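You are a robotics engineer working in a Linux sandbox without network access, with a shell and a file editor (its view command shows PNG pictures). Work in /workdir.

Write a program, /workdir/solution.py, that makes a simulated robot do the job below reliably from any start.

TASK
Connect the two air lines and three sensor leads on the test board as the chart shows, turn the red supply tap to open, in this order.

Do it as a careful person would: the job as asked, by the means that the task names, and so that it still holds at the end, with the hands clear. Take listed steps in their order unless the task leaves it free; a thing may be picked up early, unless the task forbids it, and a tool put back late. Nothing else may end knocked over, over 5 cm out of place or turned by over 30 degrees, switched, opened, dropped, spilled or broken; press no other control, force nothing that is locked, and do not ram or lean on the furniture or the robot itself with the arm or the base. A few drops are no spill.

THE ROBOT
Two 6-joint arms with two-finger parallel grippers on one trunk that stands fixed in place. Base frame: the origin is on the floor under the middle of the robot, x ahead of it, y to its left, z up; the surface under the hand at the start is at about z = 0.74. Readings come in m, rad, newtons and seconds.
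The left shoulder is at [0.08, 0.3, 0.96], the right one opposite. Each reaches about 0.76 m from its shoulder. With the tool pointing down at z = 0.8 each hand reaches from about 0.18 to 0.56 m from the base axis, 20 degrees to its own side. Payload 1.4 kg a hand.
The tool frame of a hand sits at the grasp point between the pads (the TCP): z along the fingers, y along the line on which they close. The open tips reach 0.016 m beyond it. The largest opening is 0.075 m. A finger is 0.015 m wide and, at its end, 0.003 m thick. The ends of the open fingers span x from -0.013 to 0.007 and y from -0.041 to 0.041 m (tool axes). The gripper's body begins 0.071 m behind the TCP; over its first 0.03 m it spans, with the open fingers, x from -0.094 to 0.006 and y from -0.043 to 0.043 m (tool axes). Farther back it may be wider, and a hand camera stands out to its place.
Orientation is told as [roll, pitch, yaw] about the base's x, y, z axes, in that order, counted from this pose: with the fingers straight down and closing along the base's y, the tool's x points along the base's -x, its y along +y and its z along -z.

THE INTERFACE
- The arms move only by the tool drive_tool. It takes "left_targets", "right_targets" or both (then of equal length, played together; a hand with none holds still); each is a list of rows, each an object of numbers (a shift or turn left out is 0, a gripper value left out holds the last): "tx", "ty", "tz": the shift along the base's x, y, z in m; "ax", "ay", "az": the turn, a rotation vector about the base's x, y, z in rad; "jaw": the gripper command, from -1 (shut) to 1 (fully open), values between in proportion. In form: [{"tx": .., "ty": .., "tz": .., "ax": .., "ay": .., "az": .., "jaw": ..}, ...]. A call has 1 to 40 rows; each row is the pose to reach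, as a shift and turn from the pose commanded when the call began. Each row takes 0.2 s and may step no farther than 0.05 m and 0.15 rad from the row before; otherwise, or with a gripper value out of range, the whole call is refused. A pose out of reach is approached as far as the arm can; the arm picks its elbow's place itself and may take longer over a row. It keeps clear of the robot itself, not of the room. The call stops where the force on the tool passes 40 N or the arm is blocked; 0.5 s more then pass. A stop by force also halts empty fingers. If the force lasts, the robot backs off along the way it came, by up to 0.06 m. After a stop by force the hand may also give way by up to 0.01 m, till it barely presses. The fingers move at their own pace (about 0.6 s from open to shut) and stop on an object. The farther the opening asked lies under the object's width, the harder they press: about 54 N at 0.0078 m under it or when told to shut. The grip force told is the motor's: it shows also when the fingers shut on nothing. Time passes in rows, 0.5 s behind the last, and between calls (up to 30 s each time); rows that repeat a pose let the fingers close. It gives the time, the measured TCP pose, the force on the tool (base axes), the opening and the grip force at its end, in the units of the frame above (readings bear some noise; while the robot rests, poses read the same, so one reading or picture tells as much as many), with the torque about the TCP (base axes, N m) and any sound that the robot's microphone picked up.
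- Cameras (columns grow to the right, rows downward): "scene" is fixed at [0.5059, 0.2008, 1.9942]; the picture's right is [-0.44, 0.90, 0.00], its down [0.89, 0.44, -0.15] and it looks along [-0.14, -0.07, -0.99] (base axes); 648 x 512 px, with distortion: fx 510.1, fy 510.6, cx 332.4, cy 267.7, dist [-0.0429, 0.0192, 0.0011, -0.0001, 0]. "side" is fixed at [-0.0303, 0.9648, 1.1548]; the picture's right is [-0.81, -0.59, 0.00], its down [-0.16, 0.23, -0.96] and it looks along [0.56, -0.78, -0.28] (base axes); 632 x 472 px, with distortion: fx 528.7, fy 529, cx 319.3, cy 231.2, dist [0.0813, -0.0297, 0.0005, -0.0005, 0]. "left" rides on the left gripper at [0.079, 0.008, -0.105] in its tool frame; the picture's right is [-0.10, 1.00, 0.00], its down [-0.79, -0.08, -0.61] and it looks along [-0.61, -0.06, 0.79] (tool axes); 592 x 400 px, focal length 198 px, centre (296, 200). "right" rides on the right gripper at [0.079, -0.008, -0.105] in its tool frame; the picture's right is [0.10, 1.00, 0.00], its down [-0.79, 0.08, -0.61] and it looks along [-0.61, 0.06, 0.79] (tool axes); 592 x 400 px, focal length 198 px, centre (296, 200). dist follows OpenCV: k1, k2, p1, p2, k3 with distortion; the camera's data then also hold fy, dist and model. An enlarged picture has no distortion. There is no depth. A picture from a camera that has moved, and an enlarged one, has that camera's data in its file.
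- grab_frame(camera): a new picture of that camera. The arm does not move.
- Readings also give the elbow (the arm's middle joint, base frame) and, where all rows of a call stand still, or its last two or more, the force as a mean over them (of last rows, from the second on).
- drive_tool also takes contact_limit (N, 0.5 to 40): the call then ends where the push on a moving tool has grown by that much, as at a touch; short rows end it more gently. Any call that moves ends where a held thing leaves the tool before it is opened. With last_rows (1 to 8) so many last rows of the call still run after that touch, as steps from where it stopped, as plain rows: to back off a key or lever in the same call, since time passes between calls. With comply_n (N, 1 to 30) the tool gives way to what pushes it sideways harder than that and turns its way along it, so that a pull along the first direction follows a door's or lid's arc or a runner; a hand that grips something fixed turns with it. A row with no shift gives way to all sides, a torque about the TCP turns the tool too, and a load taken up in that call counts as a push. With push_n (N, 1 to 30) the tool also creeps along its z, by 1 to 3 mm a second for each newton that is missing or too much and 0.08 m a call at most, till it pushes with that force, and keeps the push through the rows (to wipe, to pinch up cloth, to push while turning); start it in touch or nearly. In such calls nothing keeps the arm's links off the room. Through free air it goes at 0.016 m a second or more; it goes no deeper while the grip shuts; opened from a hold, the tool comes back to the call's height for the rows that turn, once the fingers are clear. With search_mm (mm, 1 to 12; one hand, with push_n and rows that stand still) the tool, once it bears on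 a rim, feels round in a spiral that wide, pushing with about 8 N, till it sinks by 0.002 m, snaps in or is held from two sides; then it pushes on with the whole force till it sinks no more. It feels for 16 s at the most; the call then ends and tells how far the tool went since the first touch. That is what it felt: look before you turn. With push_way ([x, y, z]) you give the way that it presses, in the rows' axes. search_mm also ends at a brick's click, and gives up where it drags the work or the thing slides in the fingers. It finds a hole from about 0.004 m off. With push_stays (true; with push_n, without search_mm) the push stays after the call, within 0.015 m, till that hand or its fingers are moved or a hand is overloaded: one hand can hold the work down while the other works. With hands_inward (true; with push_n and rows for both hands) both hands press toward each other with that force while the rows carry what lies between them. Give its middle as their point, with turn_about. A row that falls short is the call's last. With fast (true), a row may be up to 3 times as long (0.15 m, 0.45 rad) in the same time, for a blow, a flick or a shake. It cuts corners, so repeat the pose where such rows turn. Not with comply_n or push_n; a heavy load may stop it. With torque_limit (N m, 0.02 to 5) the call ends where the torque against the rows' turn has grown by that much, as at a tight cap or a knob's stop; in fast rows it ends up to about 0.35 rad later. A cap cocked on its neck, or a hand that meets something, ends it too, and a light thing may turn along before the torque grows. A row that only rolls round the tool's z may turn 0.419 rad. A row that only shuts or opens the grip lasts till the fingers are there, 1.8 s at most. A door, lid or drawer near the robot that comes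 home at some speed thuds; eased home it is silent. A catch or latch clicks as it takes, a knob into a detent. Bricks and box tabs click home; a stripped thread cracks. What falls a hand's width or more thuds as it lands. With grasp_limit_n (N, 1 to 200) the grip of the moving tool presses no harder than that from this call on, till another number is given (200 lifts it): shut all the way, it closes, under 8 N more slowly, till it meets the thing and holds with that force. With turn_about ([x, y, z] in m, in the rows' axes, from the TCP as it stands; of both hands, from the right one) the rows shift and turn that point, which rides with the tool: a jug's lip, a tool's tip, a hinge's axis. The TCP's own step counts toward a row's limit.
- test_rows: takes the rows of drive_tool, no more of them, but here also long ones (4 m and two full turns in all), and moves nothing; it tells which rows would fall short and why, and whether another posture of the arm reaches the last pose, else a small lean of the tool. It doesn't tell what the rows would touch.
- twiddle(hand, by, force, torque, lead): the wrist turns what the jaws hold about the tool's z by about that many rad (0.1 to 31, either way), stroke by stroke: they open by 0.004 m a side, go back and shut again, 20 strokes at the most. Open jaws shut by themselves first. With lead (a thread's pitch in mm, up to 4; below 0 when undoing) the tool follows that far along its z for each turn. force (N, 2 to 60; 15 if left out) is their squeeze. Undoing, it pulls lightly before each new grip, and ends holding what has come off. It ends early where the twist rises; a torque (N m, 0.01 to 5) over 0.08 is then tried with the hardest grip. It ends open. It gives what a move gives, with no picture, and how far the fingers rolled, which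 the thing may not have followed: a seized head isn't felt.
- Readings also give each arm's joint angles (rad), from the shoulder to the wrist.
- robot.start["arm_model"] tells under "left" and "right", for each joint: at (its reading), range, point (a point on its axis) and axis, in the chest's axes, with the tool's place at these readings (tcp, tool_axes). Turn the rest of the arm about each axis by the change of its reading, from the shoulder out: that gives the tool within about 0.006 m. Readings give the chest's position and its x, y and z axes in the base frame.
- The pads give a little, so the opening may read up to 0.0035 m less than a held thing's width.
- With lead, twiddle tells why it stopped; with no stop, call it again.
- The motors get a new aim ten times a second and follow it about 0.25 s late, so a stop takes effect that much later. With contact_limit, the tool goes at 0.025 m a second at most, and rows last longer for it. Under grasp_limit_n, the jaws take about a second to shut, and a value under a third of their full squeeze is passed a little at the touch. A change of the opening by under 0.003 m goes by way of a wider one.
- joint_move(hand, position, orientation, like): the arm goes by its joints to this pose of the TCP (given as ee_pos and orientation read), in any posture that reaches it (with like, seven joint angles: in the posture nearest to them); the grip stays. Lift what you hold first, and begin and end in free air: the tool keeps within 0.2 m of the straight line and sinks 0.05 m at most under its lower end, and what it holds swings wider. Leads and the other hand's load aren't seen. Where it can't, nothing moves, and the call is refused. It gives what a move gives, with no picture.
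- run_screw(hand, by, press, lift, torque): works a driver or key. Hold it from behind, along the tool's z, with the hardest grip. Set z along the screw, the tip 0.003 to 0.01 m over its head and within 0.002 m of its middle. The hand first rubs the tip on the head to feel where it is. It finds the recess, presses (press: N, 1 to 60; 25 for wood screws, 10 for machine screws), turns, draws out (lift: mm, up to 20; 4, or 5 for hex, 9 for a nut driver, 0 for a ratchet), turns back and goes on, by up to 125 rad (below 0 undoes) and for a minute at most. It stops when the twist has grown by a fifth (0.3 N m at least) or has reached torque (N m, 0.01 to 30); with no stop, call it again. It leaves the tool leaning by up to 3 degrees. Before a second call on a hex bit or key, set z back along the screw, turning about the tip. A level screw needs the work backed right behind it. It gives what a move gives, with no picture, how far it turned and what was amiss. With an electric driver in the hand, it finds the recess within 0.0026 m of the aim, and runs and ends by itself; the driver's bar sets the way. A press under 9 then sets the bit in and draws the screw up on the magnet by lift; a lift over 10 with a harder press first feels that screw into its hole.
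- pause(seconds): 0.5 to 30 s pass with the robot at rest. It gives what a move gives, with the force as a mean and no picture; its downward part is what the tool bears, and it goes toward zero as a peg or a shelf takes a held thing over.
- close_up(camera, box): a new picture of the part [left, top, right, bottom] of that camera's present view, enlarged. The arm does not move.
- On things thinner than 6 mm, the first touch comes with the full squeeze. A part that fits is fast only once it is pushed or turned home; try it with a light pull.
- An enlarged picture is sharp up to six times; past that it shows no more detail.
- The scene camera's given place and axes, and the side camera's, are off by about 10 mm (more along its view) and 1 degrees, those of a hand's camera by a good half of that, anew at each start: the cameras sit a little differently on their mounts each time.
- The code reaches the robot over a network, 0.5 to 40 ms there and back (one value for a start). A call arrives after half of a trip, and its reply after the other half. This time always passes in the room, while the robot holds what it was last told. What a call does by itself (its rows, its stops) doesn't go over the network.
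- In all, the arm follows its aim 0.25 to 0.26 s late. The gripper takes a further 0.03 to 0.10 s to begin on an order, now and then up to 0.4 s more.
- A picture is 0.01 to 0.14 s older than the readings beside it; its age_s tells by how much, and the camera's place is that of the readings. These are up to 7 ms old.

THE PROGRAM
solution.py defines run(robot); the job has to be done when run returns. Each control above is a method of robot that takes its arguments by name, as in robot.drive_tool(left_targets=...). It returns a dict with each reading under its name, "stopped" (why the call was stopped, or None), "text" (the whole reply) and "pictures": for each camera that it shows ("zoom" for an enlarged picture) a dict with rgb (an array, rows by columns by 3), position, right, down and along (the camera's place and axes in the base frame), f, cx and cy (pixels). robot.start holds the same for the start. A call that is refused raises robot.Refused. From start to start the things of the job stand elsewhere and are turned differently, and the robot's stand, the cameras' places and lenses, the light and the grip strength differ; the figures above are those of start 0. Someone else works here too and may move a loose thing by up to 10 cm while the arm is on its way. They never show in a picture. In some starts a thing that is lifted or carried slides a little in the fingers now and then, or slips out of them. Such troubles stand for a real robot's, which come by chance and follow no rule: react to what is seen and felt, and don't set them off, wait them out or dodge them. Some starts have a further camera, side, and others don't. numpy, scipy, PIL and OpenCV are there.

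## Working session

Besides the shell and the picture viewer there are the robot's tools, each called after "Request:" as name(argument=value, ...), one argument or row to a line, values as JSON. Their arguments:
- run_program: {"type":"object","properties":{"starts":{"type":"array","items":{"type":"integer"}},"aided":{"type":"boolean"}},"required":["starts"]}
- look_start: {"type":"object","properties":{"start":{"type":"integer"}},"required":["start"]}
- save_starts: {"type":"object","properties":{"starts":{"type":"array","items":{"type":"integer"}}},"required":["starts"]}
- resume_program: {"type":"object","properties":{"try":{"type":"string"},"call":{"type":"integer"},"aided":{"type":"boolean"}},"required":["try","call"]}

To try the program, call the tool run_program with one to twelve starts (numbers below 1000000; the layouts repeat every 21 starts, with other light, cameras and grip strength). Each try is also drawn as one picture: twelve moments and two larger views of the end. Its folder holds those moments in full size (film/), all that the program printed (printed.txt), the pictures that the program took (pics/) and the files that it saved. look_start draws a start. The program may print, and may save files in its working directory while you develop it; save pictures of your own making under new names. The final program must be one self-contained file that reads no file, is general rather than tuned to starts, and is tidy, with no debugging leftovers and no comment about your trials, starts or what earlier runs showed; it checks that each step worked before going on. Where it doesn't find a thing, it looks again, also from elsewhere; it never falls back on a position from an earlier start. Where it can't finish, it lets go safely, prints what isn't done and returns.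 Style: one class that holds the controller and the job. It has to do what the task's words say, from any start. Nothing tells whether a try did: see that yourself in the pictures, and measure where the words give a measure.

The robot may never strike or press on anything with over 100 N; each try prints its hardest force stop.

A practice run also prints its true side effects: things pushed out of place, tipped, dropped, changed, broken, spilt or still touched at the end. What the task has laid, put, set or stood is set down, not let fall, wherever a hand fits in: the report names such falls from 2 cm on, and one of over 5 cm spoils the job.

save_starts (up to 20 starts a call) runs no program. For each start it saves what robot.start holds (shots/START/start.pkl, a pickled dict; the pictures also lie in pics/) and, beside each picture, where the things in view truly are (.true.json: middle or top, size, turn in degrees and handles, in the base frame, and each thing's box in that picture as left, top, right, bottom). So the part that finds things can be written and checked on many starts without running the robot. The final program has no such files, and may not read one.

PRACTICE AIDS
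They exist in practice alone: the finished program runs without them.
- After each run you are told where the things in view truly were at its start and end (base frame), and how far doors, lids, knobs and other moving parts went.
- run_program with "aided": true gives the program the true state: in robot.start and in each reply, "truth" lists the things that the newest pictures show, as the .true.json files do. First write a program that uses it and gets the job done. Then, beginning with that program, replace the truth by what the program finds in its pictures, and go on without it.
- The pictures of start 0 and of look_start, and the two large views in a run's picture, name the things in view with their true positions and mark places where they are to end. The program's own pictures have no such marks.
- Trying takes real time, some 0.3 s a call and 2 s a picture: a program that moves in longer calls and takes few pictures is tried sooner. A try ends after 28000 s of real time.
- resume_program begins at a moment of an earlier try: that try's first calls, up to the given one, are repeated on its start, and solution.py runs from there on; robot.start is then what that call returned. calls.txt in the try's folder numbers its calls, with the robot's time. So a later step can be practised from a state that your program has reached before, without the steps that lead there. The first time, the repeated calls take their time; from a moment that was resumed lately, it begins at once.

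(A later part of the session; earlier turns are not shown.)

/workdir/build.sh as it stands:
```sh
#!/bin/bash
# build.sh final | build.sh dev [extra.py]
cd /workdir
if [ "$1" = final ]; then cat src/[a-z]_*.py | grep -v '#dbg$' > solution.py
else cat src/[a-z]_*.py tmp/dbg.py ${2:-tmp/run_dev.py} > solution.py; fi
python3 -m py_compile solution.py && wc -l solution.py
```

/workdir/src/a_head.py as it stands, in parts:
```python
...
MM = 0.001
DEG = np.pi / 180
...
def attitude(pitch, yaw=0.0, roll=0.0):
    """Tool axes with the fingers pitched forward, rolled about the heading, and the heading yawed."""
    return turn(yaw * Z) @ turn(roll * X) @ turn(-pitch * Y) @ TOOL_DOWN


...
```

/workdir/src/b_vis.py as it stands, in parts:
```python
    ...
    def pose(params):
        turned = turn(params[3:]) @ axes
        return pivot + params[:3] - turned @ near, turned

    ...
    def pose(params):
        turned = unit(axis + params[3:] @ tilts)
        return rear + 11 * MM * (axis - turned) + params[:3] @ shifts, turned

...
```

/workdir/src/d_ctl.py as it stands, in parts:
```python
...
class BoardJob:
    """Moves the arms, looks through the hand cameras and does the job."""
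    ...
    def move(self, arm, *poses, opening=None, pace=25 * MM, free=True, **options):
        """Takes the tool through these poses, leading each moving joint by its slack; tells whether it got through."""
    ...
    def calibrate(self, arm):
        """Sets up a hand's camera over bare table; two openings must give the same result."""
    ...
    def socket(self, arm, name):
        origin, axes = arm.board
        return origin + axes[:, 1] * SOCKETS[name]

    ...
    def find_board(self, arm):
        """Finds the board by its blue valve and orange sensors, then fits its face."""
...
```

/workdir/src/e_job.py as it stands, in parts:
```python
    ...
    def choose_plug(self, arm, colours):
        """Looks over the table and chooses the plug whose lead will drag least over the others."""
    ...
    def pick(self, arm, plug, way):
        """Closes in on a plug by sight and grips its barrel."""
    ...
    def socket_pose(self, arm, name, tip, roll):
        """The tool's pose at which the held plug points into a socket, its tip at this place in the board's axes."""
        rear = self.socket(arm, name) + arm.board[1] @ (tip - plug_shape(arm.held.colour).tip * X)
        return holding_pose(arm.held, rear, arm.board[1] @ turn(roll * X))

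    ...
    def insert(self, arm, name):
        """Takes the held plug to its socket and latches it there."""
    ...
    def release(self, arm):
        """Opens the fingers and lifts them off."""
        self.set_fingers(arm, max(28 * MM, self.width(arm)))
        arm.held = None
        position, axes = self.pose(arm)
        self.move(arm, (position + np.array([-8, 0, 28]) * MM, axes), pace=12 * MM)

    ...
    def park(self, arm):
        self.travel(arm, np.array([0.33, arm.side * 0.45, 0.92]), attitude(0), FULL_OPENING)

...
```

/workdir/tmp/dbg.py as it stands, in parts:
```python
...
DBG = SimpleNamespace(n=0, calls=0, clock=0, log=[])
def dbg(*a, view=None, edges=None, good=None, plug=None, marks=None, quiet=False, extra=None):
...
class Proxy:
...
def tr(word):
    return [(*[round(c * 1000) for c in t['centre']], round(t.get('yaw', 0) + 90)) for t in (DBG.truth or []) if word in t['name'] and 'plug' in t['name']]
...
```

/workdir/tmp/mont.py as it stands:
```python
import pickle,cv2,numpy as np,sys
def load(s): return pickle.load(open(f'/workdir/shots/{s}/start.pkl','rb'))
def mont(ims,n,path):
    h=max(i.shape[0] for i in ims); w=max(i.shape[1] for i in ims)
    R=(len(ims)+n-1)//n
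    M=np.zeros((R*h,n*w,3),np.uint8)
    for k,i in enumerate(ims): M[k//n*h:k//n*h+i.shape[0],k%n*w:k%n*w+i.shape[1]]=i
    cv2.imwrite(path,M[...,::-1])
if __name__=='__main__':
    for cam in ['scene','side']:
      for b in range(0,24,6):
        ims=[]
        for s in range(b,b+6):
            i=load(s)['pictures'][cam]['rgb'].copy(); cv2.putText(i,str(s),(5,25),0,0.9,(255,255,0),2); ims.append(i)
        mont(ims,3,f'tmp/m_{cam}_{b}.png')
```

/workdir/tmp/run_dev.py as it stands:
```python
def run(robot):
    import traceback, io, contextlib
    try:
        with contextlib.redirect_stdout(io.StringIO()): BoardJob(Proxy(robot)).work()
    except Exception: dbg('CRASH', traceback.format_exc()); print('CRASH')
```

```bash
cd /workdir && grep -v '^~' runs/014_start17/log.txt | grep -v ' tip \| held \| short \|grip miss\| sight ' | cut -c1-260
```

```text
c4 t4 calibrate left ([7.3 -5.9 3.0] [7.4 -5.9 3.0])
c8 t8<1> board 339 0.867 [-7.0 -4.8 5.0] [0.8 -3.0 0.4]
c10 t11<2> board 239 0.941 [-2.6 -1.0 2.0] [-0.10 0.10 0.23]
c14 t15<3> found blue [339 283 737] -3.9 1  
c14 t15<4> found blue [343 334 740] -4.02 1  
c15 t15<5> found red [361 569 749] -2.9 1  
c15 t15<6> found red [358 519 747] -2.8 1  
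c15 t15 plans 1 ((blue (0 [28.0 0.0 0.0])) (blue (0 [28.0 0.0 0.0])) (red (0 [28.0 0.0 0.0])) (red (0 [28.0 0.0 0.0]))) truth (((370 320 747 -3) (368 270 747 -3)) ((383 553 747 -2) (382 504 747 -2)))
c15 t15 ===== blue A [339 283 737] -3.9
c24 t30<11> board 227 0.958 [-0.20 -0.54 0.18] [-0.06 0.33 0.11]
c40 t40 pressed 12 [8.6 -0.1 0.6] [-11.3 0.1 -4.4] ((283 395 748 73) (429 191 783 -1))
c41 t42 TEXT (stopped in row 4 (left hand): the arm was blocked)
c42 t42 pressed 20 [11.7 -0.0 0.6] [-1.0 -1.9 0.8] ((283 395 748 74) (432 191 783 -1))
c43 t45 TEXT (stopped in row 7 (left hand): the arm was blocked)
c43 t45 snap 27 ((285 393 748 77) (436 191 783 0))
c47 t49<23> home A [0.04 0.39 -1.14] 0.523 0.909
c51 t54<24> found blue [273 388 745] 75.9 1  
c51 t54 plans 1 ((blue (0 [28.0 0.0 0.0]))) truth (((285 393 748 77) (436 191 782 0)))
c51 t54 ===== blue OPEN [273 388 745] 75.9
c60 t71<29> board 154 0.922 [-0.7 2.9 -2.1] [0.75 0.20 -0.01]
c67 t76 pressed 12 [8.2 0.0 0.4] [-10.0 -0.3 -4.2] ((430 249 782 1) (436 191 782 0))
c68 t78 TEXT (stopped in row 4 (left hand): the arm was blocked)
c68 t78 snap 20 ((436 249 782 1) (436 191 782 0))
c72 t82<35> home OPEN [1.0 -0.4 -2.0] 0.998 0.955
c76 t87<36> found red [361 569 749] -2.78 1  
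c76 t87<37> found red [358 522 747] -1.8 1  
c76 t87 plans 1 ((red (0 [28.0 0.0 0.0])) (red (0 [28.0 0.0 0.0]))) truth (((383 553 747 -2) (382 507 747 -1)))
c76 t87 ===== red B [358 522 747] -1.8
c85 t104<42> board 138 0.902 [-1.3 -6.4 1.5] [-0.78 0.40 0.48]
c94 t110 pressed 12 [8.4 -0.3 0.8] [-10.6 1.8 -2.9] ((414 133 748 -58) (430 139 783 0))
c95 t112 TEXT (stopped in row 4 (left hand): the arm was blocked)
c95 t112 snap 20 ((415 134 748 -59) (436 139 782 0))
c99 t116<49> home B [-0.61 -0.10 -0.37] 0.988 0.932
c103 t120<50> found red [406 146 766] -0.185 1  
c103 t120<51> found red [388 175 747] -60.6 0.81  
c103 t120 plans 1 ((red (0 [28.0 0.0 0.0])) (red (0 [28.0 0.0 0.0]))) truth (((415 134 748 -59) (436 139 782 0)))
c103 t120 ===== red SHUT [406 146 766] -0.185
c105 t124<53> lost ((415 134 748 -59) (436 139 782 0))
c105 t124 SETBACK the red plug is not where it was
c111 t132<54> found red [389 173 746] -60.6 0.785  
c111 t132<55> found red [417 126 748] 0.276 0.729  
c111 t132 plans 1 ((red (0 [28.0 0.0 0.0])) (red (12 [40.0 0.0 0.0]))) truth (((415 134 748 -59) (436 139 782 0)))
c111 t132 ===== red SHUT [389 173 746] -60.6
c115 t140<58> lost ((433 139 748 -56) (436 137 780 4))
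c115 t140 SETBACK the red plug is not where it was
c121 t149<59> found red [406 147 764] 0.359 1  
c121 t149<60> found red [413 160 724] -52.4 0.858  
c121 t149 plans 1 ((red (0 [28.0 0.0 0.0])) (red (23.1 [32.0 16.0 0.0]))) truth (((432 138 747 -53) (435 138 782 1)))
c121 t149 ===== red SHUT [406 147 764] 0.359
c123 t153<62> lost ((432 138 747 -53) (435 138 782 1))
c123 t153 SETBACK the red plug is not where it was
c129 t161<63> found red [405 145 766] -0.0431 1  
c129 t161<64> found red [412 157 725] -52.7 0.87  
c129 t161 plans 1 ((red (0 [28.0 0.0 0.0])) (red (18.5 [32.0 16.0 0.0]))) truth (((432 138 747 -53) (435 138 782 1)))
c129 t161 ===== red SHUT [412 157 725] -52.7
c131 t165<66> lost ((432 138 747 -53) (435 138 779 1))
c131 t165 SETBACK the red plug is not where it was
c137 t174<67> found red [406 147 765] 0.32 1  
c137 t174<68> found red [413 159 725] -52.5 0.873  
c137 t174 plans 1 ((red (0 [28.0 0.0 0.0])) (red (22.4 [32.0 16.0 0.0]))) truth (((432 138 747 -53) (435 138 782 1)))
c137 t174 ===== red SHUT [406 147 765] 0.32
c139 t178<70> lost ((432 138 747 -53) (435 138 782 1))
c139 t178 SETBACK the red plug is not where it was
c145 t185<71> found red [406 146 765] 0.323 1  
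c145 t185<72> found red [413 158 725] -52.6 0.88  
c145 t185 plans 1 ((red (0 [28.0 0.0 0.0])) (red (22.7 [32.0 16.0 0.0]))) truth (((432 138 747 -53) (435 138 782 1)))
c145 t185 ===== red SHUT [413 158 725] -52.6
c147 t190<74> lost ((432 138 747 -53) (435 138 779 1))
c147 t190 SETBACK the red plug is not where it was
c151 t199 SEATED (A B OPEN)
c155 t203 calibrate right ([-3.4 2.4 7.4] [-3.4 2.4 7.3])
c159 t206<75> board 328 0.901 [-15.9 -2.2 -3.9] [2.5 1.5 -1.3]
c161 t209<76> board 225 0.886 [-2.2 -0.9 0.9] [-0.12 -0.09 -0.16]
c165 t213<77> found yellow [364 -245 742] 27.8 1  
c165 t213<78> found yellow [386 -281 743] 25 1  
c166 t213<79> found green [385 -438 743] -25.9 1  
c166 t213<80> found green [410 -394 742] -26.2 1  
c167 t213<81> found grey [531 -510 747] -14 0.981  
c167 t213<82> found grey [518 -558 748] -14.4 0.953  
c167 t213 plans 1 ((yellow (0 [28.0 0.0 0.0])) (yellow (0 [28.0 0.0 0.0])) (green (0 [28.0 0.0 0.0])) (green (0 [28.0 0.0 0.0])) (grey (0 [28.0 0.0 0.0])) (grey (0 [28.0 0.0 0.0]))) truth (((376 -239 747 28) (397 -275 747 25)) ((421 -401 747 -26) (397 -445 747
c167 t213 ===== yellow JAW [364 -245 742] 27.8
c176 t229<87> board 174 0.926 [-0.26 0.58 0.73] [-0.01 -0.10 0.12]
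c183 t234 pressed 12 [4.9 0.2 -0.6] [-11.3 -0.4 -3.6] ((428 -146 782 1) (418 -243 748 -11))
c184 t236 TEXT (stopped in row 4 (right hand): the arm was blocked)
c184 t236 snap 20 ((433 -146 782 1) (418 -243 748 -12))
c188 t240<93> home JAW [1.9 -0.3 -1.6] 0.993 0.909
c192 t245<94> found yellow [406 -236 743] -11.5 1  
c192 t245<95> found yellow [439 -120 747] 2.92 0.818  not loose
c192 t245 plans 1 ((yellow (4.8 [28.0 8.0 0.0]))) truth (((433 -146 782 0) (418 -243 748 -12)))
c192 t245 ===== yellow X1 [406 -236 743] -11.5
c201 t261<100> board 144 0.935 [-0.4 -2.8 -0.6] [0.03 0.79 -0.07]
c210 t267 pressed 12 [5.3 0.0 -0.2] [-13.5 -4.0 -1.6] ((433 -146 782 0) (428 76 782 1))
c211 t268 snap 20 ((433 -146 782 0) (434 76 782 0))
c215 t274<107> home X1 [1.7 -0.2 -1.2] 0.96 0.795
c219 t279<108> found green [385 -438 743] -26.1 1  
c219 t279<109> found green [411 -394 741] -26.7 1  
c220 t279<110> found grey [530 -510 748] -14.3 0.961  
c220 t279<111> found grey [517 -558 749] -14.7 0.935  
c220 t279 plans 1 ((green (0 [28.0 0.0 0.0])) (green (0 [28.0 0.0 0.0])) (grey (0 [28.0 0.0 0.0])) (grey (0 [28.0 0.0 0.0]))) truth (((421 -401 748 -26) (397 -445 747 -25)) ((542 -511 747 -14) (531 -560 747 -14)))
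c220 t279 ===== green CAP [411 -394 741] -26.7
c229 t296<116> board 164 0.877 [-0.28 -0.06 -0.76] [-0.04 0.16 -0.16]
c236 t301 pressed 12 [4.5 0.1 -0.5] [-12.0 -1.9 -2.1] ((428 -90 782 0) (361 -385 748 -67))
c237 t303 TEXT (stopped in row 4 (right hand): the arm was blocked)
c237 t303 snap 20 ((433 -90 782 0) (361 -385 748 -68))
c241 t308<122> home CAP [1.06 0.01 -1.18] 0.998 0.841
c245 t312<123> found green [358 -368 742] -68.1 1  
c245 t312 plans 1 ((green (0 [28.0 0.0 0.0]))) truth (((433 -90 782 0) (361 -385 748 -68)))
c245 t312 ===== green X2 [358 -368 742] -68.1
c247 t318<125> lost ((433 -90 782 0) (361 -385 748 -68))
c247 t318 SETBACK the green plug is not where it was
c253 t327<126> found green [360 -368 735] -69.1 1  
c253 t327 plans 1 ((green (0 [28.0 0.0 0.0]))) truth (((433 -90 782 0) (361 -385 748 -68)))
c253 t327 ===== green X2 [360 -368 735] -69.1
c262 t346<131> board 110 0.932 [-1.1 -1.6 -1.1] [-0.09 0.74 -0.18]
c275 t356 pressed 12 [4.7 0.1 -0.5] [-10.8 -2.5 -2.8] ((433 -90 782 0) (428 25 782 -1))
c276 t357 snap 20 ((433 -90 782 0) (433 25 782 -1))
c280 t362<140> home X2 [0.56 0.20 0.02] 0.976 0.75
c284 t367<141> found grey [531 -508 748] -14 0.941  
c284 t367<142> found grey [519 -557 748] -14.4 0.935  
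c284 t367 plans 1 ((grey (0 [28.0 0.0 0.0])) (grey (0 [28.0 0.0 0.0]))) truth (((542 -511 747 -14) (531 -560 747 -14)))
c284 t367 ===== grey END [531 -508 748] -14
c298 t390<149> board 77 0.865 [-0.54 0.39 0.58] [-0.02 -0.09 -0.03]
c307 t396 pressed 12 [4.0 0.1 0.4] [-11.3 -0.2 -1.8] ((428 -202 782 1) (398 -464 748 -51))
c308 t398 TEXT (stopped in row 4 (right hand): the arm was blocked)
c308 t398 snap 20 ((433 -202 782 0) (398 -464 748 -51))
c312 t403<156> home END [-0.03 -0.43 -0.43] 0.755 0.818
c316 t407<157> found grey [390 -451 744] -51.1 0.998  
c316 t407 plans 1 ((grey (0 [28.0 0.0 0.0]))) truth (((433 -202 782 0) (398 -464 748 -51)))
c316 t407 ===== grey X3 [390 -451 744] -51.1
c325 t426<162> board 84 0.913 [-2.3 -1.3 -1.2] [-0.06 0.99 0.14]
c336 t434 pressed 12 [5.8 0.4 0.0] [-9.3 0.1 -2.9] ((433 -202 782 0) (428 -26 783 0))
c337 t436 TEXT (stopped in row 4 (right hand): the arm was blocked)
c337 t436 snap 20 ((433 -202 782 0) (433 -26 783 0))
c341 t440<170> home X3 [0.55 -0.06 0.29] 0.833 0.773
c344 t445<172> home END [0.53 -0.21 -0.53] 0.915 0.705
c347 t448<174> home JAW [1.9 0.4 -1.9] 1 0.909
c350 t451<176> home CAP [1.5 0.2 -1.6] 1 0.818
c353 t455<178> home X3 [1.26 -0.03 -0.21] 0.934 0.795
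c356 t458<180> home X2 [1.6 0.1 -0.8] 1 0.886
c359 t462<182> home X1 [1.8 -0.3 -1.4] 1 0.864
c361 t468 SEATED (A B CAP END JAW OPEN X1 X2 X3)
c363 t471<183> board 121 0.585 [2.0 3.5 -10.2] [-0.98 0.26 -0.93]
c364 t471<184> tap [502 157 830] -0.818 0.529 (((0.494 0.165 0.834) 0))
c364 t471 tap on board [49.0 -0.9 49.0] 0.11
c366 t476<185> tap [496 160 831] -0.943 0.353 (((0.494 0.165 0.834) 0))
c366 t476 CRASH Traceback (most recent call last):
  File "solution.py", line 1350, in run
    with contextlib.redirect_stdout(io.StringIO()): BoardJob(Proxy(robot)).work()
                                                    ~~~~~~~~~~~~~~~~~~~~~~~~~~~^^
  File "solution.py", line 1298, in work
    dbg('TAP', self.open_tap(self.arms["left"]))
               ~~~~~~~~~~~~~^^^^^^^^^^^^^^^^^^^
  File "solution.py", line 1277, in open_tap
    middle, angle = self.sight_tap(arm, middle, angle)
                    ~~~~~~~~~~~~~~^^^^^^^^^^^^^^^^^^^^
  File "solution.py", line 1254, in sight_tap
    raise Setback("the tap is not to be seen")
<run_path>.Setback: the tap is not to be seen
```

View /workdir/runs/014_start17/film.png

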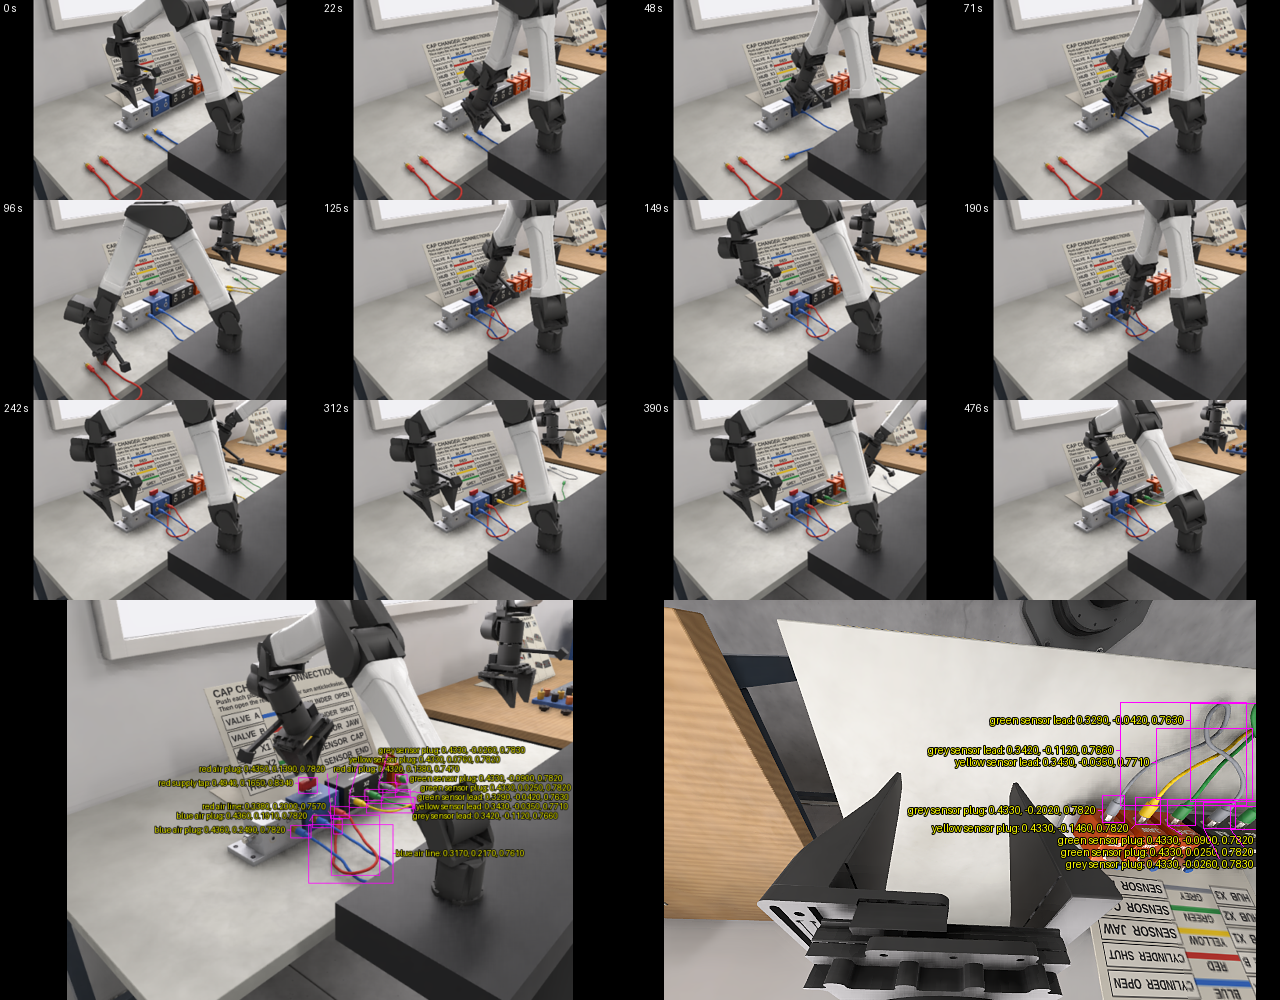

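```bash
cd /workdir && for s in 1 4; do echo == $s; grep -v '^~' runs/014_start$s/log.txt | grep  '=====\|SETBACK\|snap\|SEATED\|lost\|tap' | cut -c1-200; done
```

```text
== 1
c19 t20 ===== blue A [528 430 738] -1.89
c41 t49 snap 20 ((436 191 782 0) (424 240 747 24))
c49 t58 ===== blue OPEN [419 180 796] -0.729
c55 t66<26> lost ((436 191 782 0) (424 240 747 24))
c55 t66 SETBACK the blue plug is not where it was
c61 t74 ===== blue OPEN [411 214 756] 25.2
c84 t102 snap 27 ((436 191 782 -1) (436 249 783 0))
c92 t112 ===== red B [318 385 749] 64.1
c111 t137 snap 20 ((436 139 782 1) (312 264 748 73))
c119 t146 ===== red SHUT [420 125 797] 0.0843
c121 t150<59> lost ((436 139 782 1) (312 264 748 73))
c121 t150 SETBACK the red plug is not where it was
c126 t156 ===== red SHUT [309 231 757] 77.5
c175 t208 snap 27 ((436 139 782 -1) (436 301 782 0))
c193 t230 SEATED (A B OPEN SHUT)
c211 t247 ===== yellow JAW [444 -296 716] 19
c213 t251<105> lost ((446 -299 747 19) (462 -346 747 19))
c213 t251 SETBACK the yellow plug is not where it was
c224 t262 ===== yellow JAW [431 -301 743] 19.1
c243 t286 snap 20 ((433 -146 781 1) (470 -319 748 -20))
c253 t297 ===== yellow X1 [455 -308 743] -20.4
c280 t327 snap 20 ((433 -146 781 0) (433 76 782 1))
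c291 t341 ===== grey END [395 -488 742] -2.43
c334 t382 snap 20 ((433 -202 783 -1) (248 -227 518 -85))
c375 t420 SETBACK no grey plug is within reach
c413 t456 SETBACK no grey plug is within reach
c452 t493 SETBACK no grey plug is within reach
c495 t531 SETBACK no grey plug is within reach
c534 t569 SETBACK no grey plug is within reach
c573 t605 SETBACK no grey plug is within reach
c613 t641 SETBACK no grey plug is within reach
c616 t648 SEATED (A B END JAW OPEN SHUT X1)
c619 t651<245> tap [502 171 827] 0.735 0.5 (((0.494 0.165 0.834) 0))
c619 t651 tap on board [48.1 -1.4 50.4] 0.902
c621 t655<246> tap [498 163 829] 0.71 0.412 (((0.494 0.165 0.834) 0))
    dbg('TAP', self.open_tap(self.arms["left"]))
  File "solution.py", line 1277, in open_tap
    middle, angle = self.sight_tap(arm, middle, angle)
  File "solution.py", line 1254, in sight_tap
    raise Setback("the tap is not to be seen")
<run_path>.Setback: the tap is not to be seen
== 4
c18 t19 ===== blue A [376 358 742] -2.91
c39 t44 snap 20 ((396 396 748 36) (436 241 782 0))
c47 t53 ===== blue OPEN [378 389 743] 34.7
c68 t76 snap 20 ((436 299 782 -1) (436 241 782 0))
c79 t88 ===== red B [516 528 746] 9.83
c103 t119 snap 20 ((301 394 748 62) (436 189 782 0))
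c111 t128 ===== red SHUT [290 380 743] 61.8
c137 t158 snap 20 ((436 351 782 -1) (436 189 782 0))
c155 t180 SEATED (A B OPEN SHUT)
c176 t198 ===== yellow JAW [392 -221 744] 19.1
c211 t235 snap 20 ((433 -96 781 -1) (432 -270 748 -7))
c222 t246 ===== yellow X1 [415 -264 743] -8.09
c243 t274 snap 20 ((433 -96 782 -1) (433 126 783 0))
c255 t287 ===== green CAP [393 -89 747] -72.7
c265 t302 SETBACK the fingers do not get round the green plug
c280 t318 ===== green CAP [394 -87 748] -70.6
c286 t328<143> lost ((438 25 747 -67) (340 -141 748 -88))
c286 t328 SETBACK the green plug is not where it was
c298 t340 ===== green CAP [430 46 749] -56.9
c330 t376 snap 20 ((433 -39 783 0) (331 -128 748 -63))
c338 t385 ===== green X2 [418 -32 787] -3.18
c349 t404 SETBACK the green plug sits badly in the fingers
c357 t422 ===== green X2 [282 -242 746] -79.1
c387 t457 snap 20 ((336 -64 748 -56) (433 75 782 0))
c398 t469 ===== grey END [641 -326 741] -40.9
c402 t476<200> lost ((650 -339 747 -40) (618 -377 747 -40))
c402 t476 SETBACK the grey plug is not where it was
c410 t487 ===== grey END [609 -364 740] -40.5
c412 t492<205> lost ((650 -339 747 -40) (618 -377 747 -40))
c412 t492 SETBACK the grey plug is not where it was
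c421 t502 ===== grey END [626 -371 717] -40.2
c423 t507<210> lost ((650 -339 747 -40) (618 -377 747 -40))
c423 t507 SETBACK the grey plug is not where it was
c431 t517 ===== grey END [641 -326 741] -40.4
c464 t559 snap 20 ((433 -152 782 0) (470 -364 748 -81))
c470 t568 SEATED (A B CAP END JAW OPEN SHUT X1 X2)
c473 t571<234> tap [499 214 829] 0.0593 0.441 (((0.494 0.215 0.834) 0))
    dbg('TAP', self.open_tap(self.arms["left"]))
  File "solution.py", line 1271, in open_tap
    middle, turned = self.read_tap(arm, turned)
  File "solution.py", line 1263, in read_tap
    middle, angle = self.sight_tap(arm, arm.board[0] + arm.board[1] @ TAP_MIDDLE, square + turned)
  File "solution.py", line 1254, in sight_tap
    raise Setback("the tap is not to be seen")
<run_path>.Setback: the tap is not to be seen
```

```bash
cd /workdir && python3 -c "
import json
d=json.load(open('shots/1/pics/000_scene.true.json'))
for t in d['things'][:7]: print(t)
"; cat tmp/raw.py tmp/v.py tmp/mp.py; python3 tmp/mp.py tmp/m.png 3 0.72 runs/014_start1/d026*.jpg runs/014_start1/d105*.jpg runs/014_start17/d125*.jpg runs/014_start4/d200*.jpg runs/014_start4/d210*.jpg runs/014_start17/d058*.jpg runs/014_start17/d184*.jpg runs/014_start17/d185*.jpg runs/014_start4/d234*.jpg
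```

```text
{'name': 'blue air line', 'centre': [0.431, 0.422, 0.745], 'corners': [[0.521, 0.447, 0.747], [0.367, 0.448, 0.746], [0.365, 0.392, 0.743], [0.528, 0.396, 0.747]], 'top_z': 0.749, 'box': [261, 375, 354, 415]}
{'name': 'blue air plug', 'centre': [0.549, 0.446, 0.747], 'size': [0.015, 0.015, 0.06], 'yaw': -92.0, 'tilt': 90, 'foot_top_z': [0.739, 0.756], 'box': [236, 410, 269, 421]}
{'name': 'blue air plug', 'centre': [0.556, 0.395, 0.747], 'size': [0.015, 0.015, 0.06], 'yaw': -92.0, 'tilt': 90, 'foot_top_z': [0.74, 0.755], 'box': [229, 390, 262, 400]}
{'name': 'red air line', 'centre': [0.38, 0.481, 0.746], 'corners': [[0.464, 0.534, 0.747], [0.308, 0.478, 0.745], [0.329, 0.429, 0.753], [0.468, 0.496, 0.747]], 'top_z': 0.753, 'box': [301, 385, 384, 448]}
{'name': 'red air plug', 'centre': [0.49, 0.544, 0.747], 'size': [0.015, 0.015, 0.06], 'yaw': -69.0, 'tilt': 90, 'foot_top_z': [0.739, 0.756], 'box': [278, 445, 309, 464]}
{'name': 'red air plug', 'centre': [0.493, 0.509, 0.747], 'size': [0.015, 0.015, 0.06], 'yaw': -63.0, 'tilt': 90, 'foot_top_z': [0.739, 0.756], 'box': [274, 428, 303, 449]}
{'name': 'yellow sensor lead', 'centre': [0.342, -0.362, 0.743], 'corners': [[0.422, -0.308, 0.747], [0.268, -0.362, 0.742], [0.274, -0.403, 0.742], [0.438, -0.355, 0.747]], 'top_z': 0.747, 'box': [257, 161, 316, 185]}
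import pickle
def raw(d):
    f=open(d+'/raw.pkl','rb'); out={}
    while True:
        try: c,n,k,r=pickle.load(f); out[c]=(n,k,r)
        except EOFError: return out
import pickle,sys,glob
for f in ['a_head','b_vis']: exec(compile(open(f'/workdir/src/{f}.py').read(),f,'exec'))
sys.path.insert(0,'/workdir/tmp')
from mont import mont
np.set_printoptions(precision=2,suppress=True,linewidth=200)
def rpose(r,h): return np.array(r[h+'_ee_pos']), Rotation.from_euler('xyz',r[h+'_orientation']).as_matrix()@TOOL_DOWN
def eview(e):
    h=e['k']['camera']; v=make_view(list(e['r']['pictures'].values())[0]); hide_hand(v,*rpose(e['last'],h),e['last'][h+'_width']); return v
def draw(v,edges,good=None,im=None,sc=1):
    if im is None:
        im=np.clip(v.rgb,0,255).astype('u1'); im[(v.hidden>0)&(cv2.erode(v.hidden,np.ones((3,3),'u1'))==0)]=(255,0,255); im=cv2.resize(im,None,fx=sc,fy=sc,interpolation=cv2.INTER_CUBIC)
    if edges is not None:
      for k,p in enumerate(project(v,edges[0])):
        if np.abs(p).max()<3000: cv2.circle(im,tuple(np.round(((p+.5)*sc-.5)*8).astype(int)),7,(0,255,0) if good is None or good[k] else (255,0,0),-1,cv2.LINE_AA,3)
    return im
def dload(path):
    d=pickle.load(open(path,'rb')); v=SimpleNamespace(**d['view']); v.rgb=v.rgb.astype(np.float32); v.masks={}; d['v']=v; return d
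import sys,cv2,numpy as np,os
# usage: mp.py out ncols scale files...
out,n,sc=sys.argv[1],int(sys.argv[2]),float(sys.argv[3]); ims=[]
for f in sys.argv[4:]:
    i=cv2.imread(f); i=cv2.resize(i,None,fx=sc,fy=sc,interpolation=cv2.INTER_AREA if sc<1 else cv2.INTER_CUBIC); cv2.putText(i,os.path.basename(f)[:-4],(3,14),0,0.5,(0,255,255),1); ims.append(i)
h=max(i.shape[0] for i in ims); w=max(i.shape[1] for i in ims)
M=np.zeros(((len(ims)+n-1)//n*h,n*w,3),np.uint8)
for k,i in enumerate(ims): M[k//n*h:k//n*h+i.shape[0],k%n*w:k%n*w+i.shape[1]]=i
cv2.imwrite(out,M)
```

View /workdir/tmp/m.png

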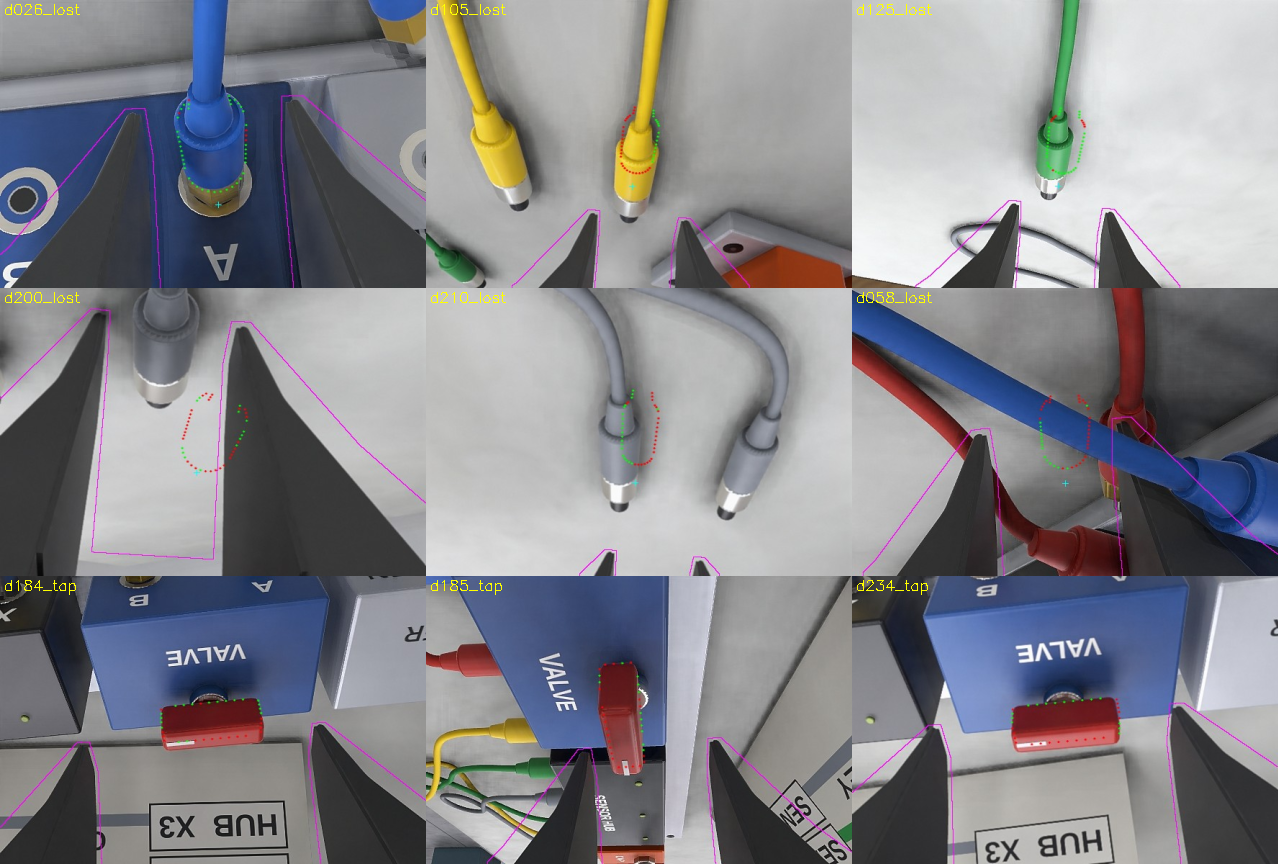

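```bash
cd /workdir && cat > tmp/t_free.py <<'E'
import sys,numpy as np
sys.path.insert(0,'tmp'); from raw import raw
R=raw(sys.argv[1]); col=sys.argv[2]; a,b=int(sys.argv[3]),int(sys.argv[4]); h='left' if col in('red','blue') else 'right'
for c in range(a,b+1):
    n,k,r=R[c]
    if n!='drive_tool': continue
    T=[t for t in r.get('truth',[]) if t['name'].startswith(col) and 'tap' not in t['name']]
    print(c,f"t{r['clock']:.1f}",len(k.get(h+'_targets',[])),np.round(np.array(r[h+'_ee_pos'])*1000).astype(int),[(*[round(x*1000) for x in t['centre']],round(t['yaw']+90)) for t in T if 'plug' in t['name']],[[tuple(round(x*1000) for x in p) for p in t['corners'][1:3]] for t in T if 'corners' in t])
E
python3 tmp/t_free.py runs/014_start1 grey 291 334; python3 tmp/t_free.py runs/014_start17 red 76 96;  python3 tmp/t_free.py runs/014_start17 blue 15 30; python3 tmp/t_free.py runs/014_start1 blue 19 34
```

```text
292 t344.8 15 [ 396 -485  799] [(414, -491, 747, -2), (412, -541, 747, -2)] [[(219, -530, 742), (386, -540, 747)]]
294 t346.7 5 [ 403 -482  772] [(414, -491, 747, -2), (412, -541, 747, -2)] [[(219, -530, 742), (386, -540, 747)]]
296 t348.7 6 [ 403 -484  756] [(414, -491, 747, -2), (412, -541, 747, -2)] [[(219, -530, 742), (386, -540, 747)]]
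298 t350.4 5 [ 403 -484  754] [(414, -491, 747, -2), (412, -541, 747, -2)] [[(219, -530, 742), (386, -540, 747)]]
300 t352.2 4 [ 403 -484  754] [(413, -487, 748, -2), (412, -541, 747, -2)] [[(219, -530, 742), (386, -540, 747)]]
301 t358.6 29 [ 386 -207  802] [(397, -205, 797, 1), (295, -5, 560, 252)] [[(224, -127, 702), (321, -198, 780)]]
303 t360.6 7 [ 403 -203  788] [(414, -201, 783, 0), (297, -134, 527, -74)] [[(223, -217, 702), (223, -217, 707)]]
306 t362.3 5 [ 408 -205  786] [(419, -202, 780, 1), (266, -230, 505, -86)] [[(221, -220, 713), (221, -223, 696)]]
308 t363.7 4 [ 410 -205  788] [(421, -203, 782, 0), (240, -190, 506, -81)] [[(219, -219, 705), (219, -219, 699)]]
310 t364.6 2 [ 410 -206  788] [(421, -203, 782, 0), (238, -193, 506, -81)] [[(219, -220, 705), (219, -220, 699)]]
312 t365.6 2 [ 411 -206  787] [(422, -203, 782, 0), (234, -198, 506, -82)] [[(218, -220, 706), (218, -220, 700)]]
314 t367.0 4 [ 412 -204  791] [(423, -203, 784, 0), (253, -283, 519, 270)] [[(220, -225, 715), (252, -278, 544)]]
317 t368.6 4 [ 416 -205  792] [(423, -203, 785, 0), (238, -187, 509, -83)] [[(239, -193, 534), (219, -218, 702)]]
319 t369.9 4 [ 413 -205  791] [(423, -203, 784, 0), (252, -274, 517, -89)] [[(220, -224, 715), (251, -270, 542)]]
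320 t371.5 5 [ 405 -204  790] [(416, -204, 784, 0), (244, -196, 501, -86)] [[(218, -215, 706), (218, -216, 694)]]
321 t373.0 5 [ 406 -205  789] [(417, -203, 783, -1), (252, -253, 506, -89)] [[(218, -221, 708), (251, -251, 531)]]
324 t374.5 4 [ 409 -204  789] [(420, -202, 783, -1), (247, -229, 505, -87)] [[(219, -218, 710), (220, -222, 688)]]
326 t375.5 2 [ 410 -204  788] [(420, -202, 783, -1), (247, -229, 505, -87)] [[(219, -218, 711), (221, -222, 688)]]
328 t376.9 4 [ 410 -204  789] [(420, -202, 783, -1), (247, -229, 505, -87)] [[(220, -218, 711), (221, -222, 688)]]
330 t378.3 4 [ 411 -204  790] [(421, -202, 784, -1), (248, -227, 507, -87)] [[(220, -218, 713), (221, -222, 690)]]
332 t379.6 4 [ 420 -204  790] [(428, -202, 783, -1), (247, -228, 513, -85)] [[(222, -217, 719), (224, -224, 686)]]
334 t381.5 4 [ 424 -204  789] [(433, -202, 783, -1), (248, -227, 518, -85)] [[(224, -218, 718), (227, -223, 685)]]
77 t90.5 13 [364 522 806] [(383, 553, 747, -2), (382, 507, 747, -1)] [[(190, 555, 741), (198, 502, 741)]]
79 t92.4 5 [361 523 780] [(383, 553, 747, -2), (382, 507, 747, -1)] [[(190, 555, 741), (198, 502, 741)]]
81 t94.5 6 [361 522 762] [(383, 553, 747, -2), (382, 507, 747, -1)] [[(190, 555, 741), (198, 502, 741)]]
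83 t96.3 4 [361 522 762] [(383, 553, 748, -2), (382, 510, 748, -1)] [[(190, 555, 741), (198, 502, 741)]]
84 t103.7 34 [381 135 810] [(412, 131, 748, -53), (397, 145, 791, -1)] [[(248, 228, 750), (369, 145, 792)]]
86 t105.6 6 [399 130 804] [(413, 132, 748, -55), (415, 138, 784, 0)] [[(256, 225, 754), (387, 138, 785)]]
89 t107.2 4 [406 130 803] [(413, 133, 748, -57), (422, 139, 783, 0)] [[(260, 221, 756), (394, 138, 784)]]
91 t108.2 2 [406 131 802] [(413, 133, 748, -57), (422, 139, 783, 0)] [[(260, 221, 756), (394, 140, 784)]]
93 t109.7 4 [417 133 804] [(414, 133, 748, -58), (430, 139, 783, 0)] [[(265, 218, 758), (402, 139, 783)]]
95 t111.6 4 [420 131 802] [(415, 134, 748, -59), (436, 139, 782, 0)] [[(269, 216, 760), (408, 139, 782)]]
96 t112.9 4 [420 131 802] [(415, 134, 748, -59), (436, 139, 782, 0)] [[(269, 216, 760), (408, 139, 782)]]
16 t19.8 15 [341 282 793] [(370, 320, 747, -3), (368, 270, 747, -3)] [[(177, 278, 739), (340, 272, 747)]]
18 t21.8 5 [352 271 780] [(370, 320, 747, -3), (368, 270, 747, -3)] [[(177, 278, 739), (340, 272, 747)]]
20 t24.3 8 [351 270 763] [(370, 320, 747, -3), (368, 270, 747, -3)] [[(177, 278, 739), (340, 272, 747)]]
22 t26.3 4 [351 270 763] [(370, 320, 747, -3), (367, 272, 748, -3)] [[(177, 277, 739), (340, 273, 748)]]
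23 t30.3 17 [375 185 808] [(281, 402, 748, 65), (391, 192, 791, 0)] [[(194, 257, 728), (216, 184, 743)]]
25 t32.3 7 [398 181 800] [(281, 400, 748, 68), (414, 187, 783, 0)] [[(205, 249, 732), (236, 178, 743)]]
28 t34.1 5 [404 184 800] [(282, 397, 748, 72), (420, 189, 783, -1)] [[(209, 244, 735), (242, 174, 745)]]
30 t35.2 2 [405 185 800] [(282, 397, 748, 72), (420, 190, 782, -1)] [[(209, 244, 735), (243, 175, 745)]]
20 t23.9 12 [532 428 794] [(549, 446, 747, -2), (556, 395, 747, -2)] [[(367, 448, 746), (365, 392, 743)]]
22 t25.9 5 [533 435 767] [(549, 446, 747, -2), (556, 395, 747, -2)] [[(367, 448, 746), (365, 392, 743)]]
24 t28.0 6 [536 442 753] [(549, 446, 747, -2), (556, 395, 747, -2)] [[(367, 448, 746), (365, 392, 743)]]
26 t29.9 5 [531 441 751] [(549, 446, 747, -2), (556, 395, 747, -2)] [[(367, 448, 746), (365, 392, 743)]]
28 t31.7 4 [533 440 750] [(551, 443, 747, -2), (556, 395, 748, -2)] [[(364, 444, 745), (365, 392, 743)]]
29 t40.3 40 [378 195 799] [(394, 190, 793, -1), (405, 259, 748, 22)] [[(223, 211, 739), (366, 190, 794)]]
30 t41.0 1 [378 195 799] [(394, 190, 793, -1), (405, 258, 748, 22)] [[(223, 211, 739), (366, 190, 794)]]
32 t43.0 7 [398 196 789] [(414, 189, 784, -1), (405, 257, 748, 26)] [[(227, 206, 741), (386, 189, 785)]]
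```

```bash
cd /workdir && cat > tmp/x_dyn.py <<'E'
def lead(col): return [[tuple(round(x*1000) for x in p) for p in t['corners']] for t in (DBG.truth or []) if t['name'].startswith(col) and 'corners' in t]
def shot(job, tag, cam='scene'):
    r = job.robot.grab_frame(camera=cam); p = r['pictures'][cam]
    pickle.dump(p, open(f'p_{tag}_{cam}.pkl', 'wb'))
def run(robot):
    import traceback
    try:
        job = BoardJob(Proxy(robot))
        for name, col in (('right', 'grey'), ('left', 'red')):
            arm = job.arms[name]
            job.calibrate(arm); job.find_board(arm)
            plug = job.choose_plug(arm, [col]); job.pick(arm, plug, plug.grip.way)
            p0, ax = job.pose(arm)
            sock = job.socket(arm, 'END' if name == 'right' else 'B')
            goal, gax = job.socket_pose(arm, 'END' if name == 'right' else 'B', np.array([-28, 0, 10]) * MM, 0)
            a = np.r_[p0[:2], 0.80]; b = np.r_[goal[0], p0[1], 0.80]; c = np.r_[goal[:2], 0.80]
            pts = [a, b] + list(np.linspace(b, c, 11)[1:])
            for k, p in enumerate(pts):
                job.move(arm, (p, ax if k < 2 else gax), pace=6 * MM)
                shot(job, f'{col}{k:02d}')
                dbg('step', k, job.pose(arm)[0] / MM, tr(col), lead(col))
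            for k, z in enumerate((0.85, 0.9, 0.95, 1.0, 1.05, 1.1, 1.15, 1.2, 1.25)):
                job.move(arm, (np.r_[c[:2], z], attitude(np.interp(z, (0.9, 1.2), (28, 80)) * DEG)), pace=10 * MM)
                shot(job, f'{col}up{k:02d}')
                try: shot(job, f'{col}up{k:02d}', 'side')
                except Exception: pass
                dbg('up', k, job.pose(arm)[0] / MM, tr(col), lead(col))
            job.move(arm, (np.r_[c[:2], 0.77], gax), pace=10 * MM)
            shot(job, f'{col}down'); dbg('down', job.pose(arm)[0] / MM, tr(col), lead(col))
            job.release(arm); job.park(arm)
    except Exception: dbg('CRASH', traceback.format_exc()); print('CRASH')
E
./build.sh dev tmp/x_dyn.py; ls shots/1/pics shots/17/pics shots/4/pics | grep -c side
```

```text
1377 solution.py
9
```

Request:
run_program(
  starts=[1,17],
  aided=true,
)

```text
start 1: the program ran to its end; ended at 193 s after 161 calls; force stops 0; side effects: none; picture: runs/015_start1/film.png
truly, at the start (base frame, m): blue air line middle [0.431, 0.422, 0.745]; blue air plug middle [0.549, 0.446, 0.747], turned -92.0 degrees; blue air plug middle [0.556, 0.395, 0.747], turned -92.0 degrees; red air line middle [0.38, 0.481, 0.746]; red air plug middle [0.49, 0.544, 0.747], turned -69.0 degrees; red air plug middle [0.493, 0.509, 0.747], turned -63.0 degrees; yellow sensor lead middle [0.342, -0.362, 0.743]; yellow sensor plug middle [0.446, -0.299, 0.747], turned -71.0 degrees; yellow sensor plug middle [0.462, -0.346, 0.747], turned -71.0 degrees; green sensor lead middle [0.501, -0.439, 0.743]; green sensor plug middle [0.594, -0.361, 0.747], turned -62.0 degrees; green sensor plug middle [0.618, -0.405, 0.747], turned -62.0 degrees; grey sensor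 lead middle [0.294, -0.512, 0.743]; grey sensor plug middle [0.414, -0.491, 0.747], turned -92.0 degrees; grey sensor plug middle [0.412, -0.541, 0.747], turned -92.0 degrees; red supply tap middle [0.494, 0.165, 0.834], turned to 0.0 degrees (shut 0.0, open 90.0)
truly, at the end (base frame, m): blue air line middle [0.301, 0.122, 0.744]; blue air plug middle [0.359, 0.229, 0.748], turned 158.0 degrees; blue air plug middle [0.374, 0.209, 0.751], turned 129.0 degrees; red air line middle [0.245, 0.098, 0.742]; red air plug middle [0.298, 0.211, 0.748], turned -42.0 degrees; red air plug middle [0.369, 0.148, 0.748], turned -58.0 degrees; yellow sensor lead middle [0.343, -0.295, 0.743]; yellow sensor plug middle [0.46, -0.299, 0.748], turned -101.0 degrees; yellow sensor plug middle [0.459, -0.342, 0.748], turned -106.0 degrees; green sensor lead middle [0.502, -0.439, 0.743]; green sensor plug middle [0.594, -0.361, 0.747], turned -62.0 degrees; green sensor plug middle [0.619, -0.405, 0.747], turned -62.0 degrees; grey sensor lead middle [0.301, -0.196, 0.744]; grey sensor plug middle [0.403, -0.196, 0.748], turned -103.0 degrees; grey sensor plug middle [0.41, -0.137, 0.748], turned -53.0 degrees; red supply tap middle [0.494, 0.165, 0.834], turned to 0.0 degrees (shut 0.0, open 90.0)
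truly, parts that move: red supply tap turns from 0 (shut) to 90 (open) degrees: 0 at the start, 0 to 0 on the way, 0 at the end

start 17: the program ran to its end; ended at 200 s after 162 calls; force stops 0; side effects: none; picture: runs/015_start17/film.png
truly, at the start (base frame, m): blue air line middle [0.248, 0.302, 0.743]; blue air plug middle [0.37, 0.32, 0.747], turned -93.0 degrees; blue air plug middle [0.368, 0.27, 0.747], turned -93.0 degrees; red air line middle [0.262, 0.532, 0.743]; red air plug middle [0.383, 0.553, 0.747], turned -92.0 degrees; red air plug middle [0.382, 0.504, 0.747], turned -92.0 degrees; yellow sensor lead middle [0.282, -0.314, 0.745]; yellow sensor plug middle [0.376, -0.239, 0.747], turned -62.0 degrees; yellow sensor plug middle [0.397, -0.275, 0.747], turned -65.0 degrees; green sensor lead middle [0.303, -0.369, 0.743]; green sensor plug middle [0.421, -0.401, 0.747], turned -116.0 degrees; green sensor plug middle [0.397, -0.445, 0.747], turned -115.0 degrees; grey sensor lead middle [0.421, -0.508, 0.743]; grey sensor plug middle [0.542, -0.511, 0.747], turned -104.0 degrees; grey sensor plug middle [0.531, -0.56, 0.747], turned -104.0 degrees; red supply tap middle [0.494, 0.165, 0.834], turned to 0.0 degrees (shut 0.0, open 90.0)
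truly, at the end (base frame, m): blue air line middle [0.248, 0.302, 0.743]; blue air plug middle [0.37, 0.32, 0.747], turned -93.0 degrees; blue air plug middle [0.368, 0.27, 0.747], turned -93.0 degrees; red air line middle [0.262, 0.532, 0.743]; red air plug middle [0.383, 0.554, 0.748], turned -92.0 degrees; red air plug middle [0.383, 0.503, 0.748], turned -92.0 degrees; yellow sensor lead middle [0.284, -0.308, 0.745]; yellow sensor plug middle [0.376, -0.238, 0.747], turned -65.0 degrees; yellow sensor plug middle [0.391, -0.25, 0.748], turned -56.0 degrees; green sensor lead middle [0.307, -0.362, 0.743]; green sensor plug middle [0.421, -0.4, 0.747], turned -116.0 degrees; green sensor plug middle [0.41, -0.413, 0.747], turned -108.0 degrees; grey sensor lead middle [0.27, -0.221, 0.743]; grey sensor plug middle [0.39, -0.19, 0.748], turned -92.0 degrees; grey sensor plug middle [0.383, -0.218, 0.747], turned -73.0 degrees; red supply tap middle [0.494, 0.165, 0.834], turned to 0.0 degrees (shut 0.0, open 90.0)
truly, parts that move: red supply tap turns from 0 (shut) to 90 (open) degrees: 0 at the start, 0 to 0 on the way, 0 at the end
```

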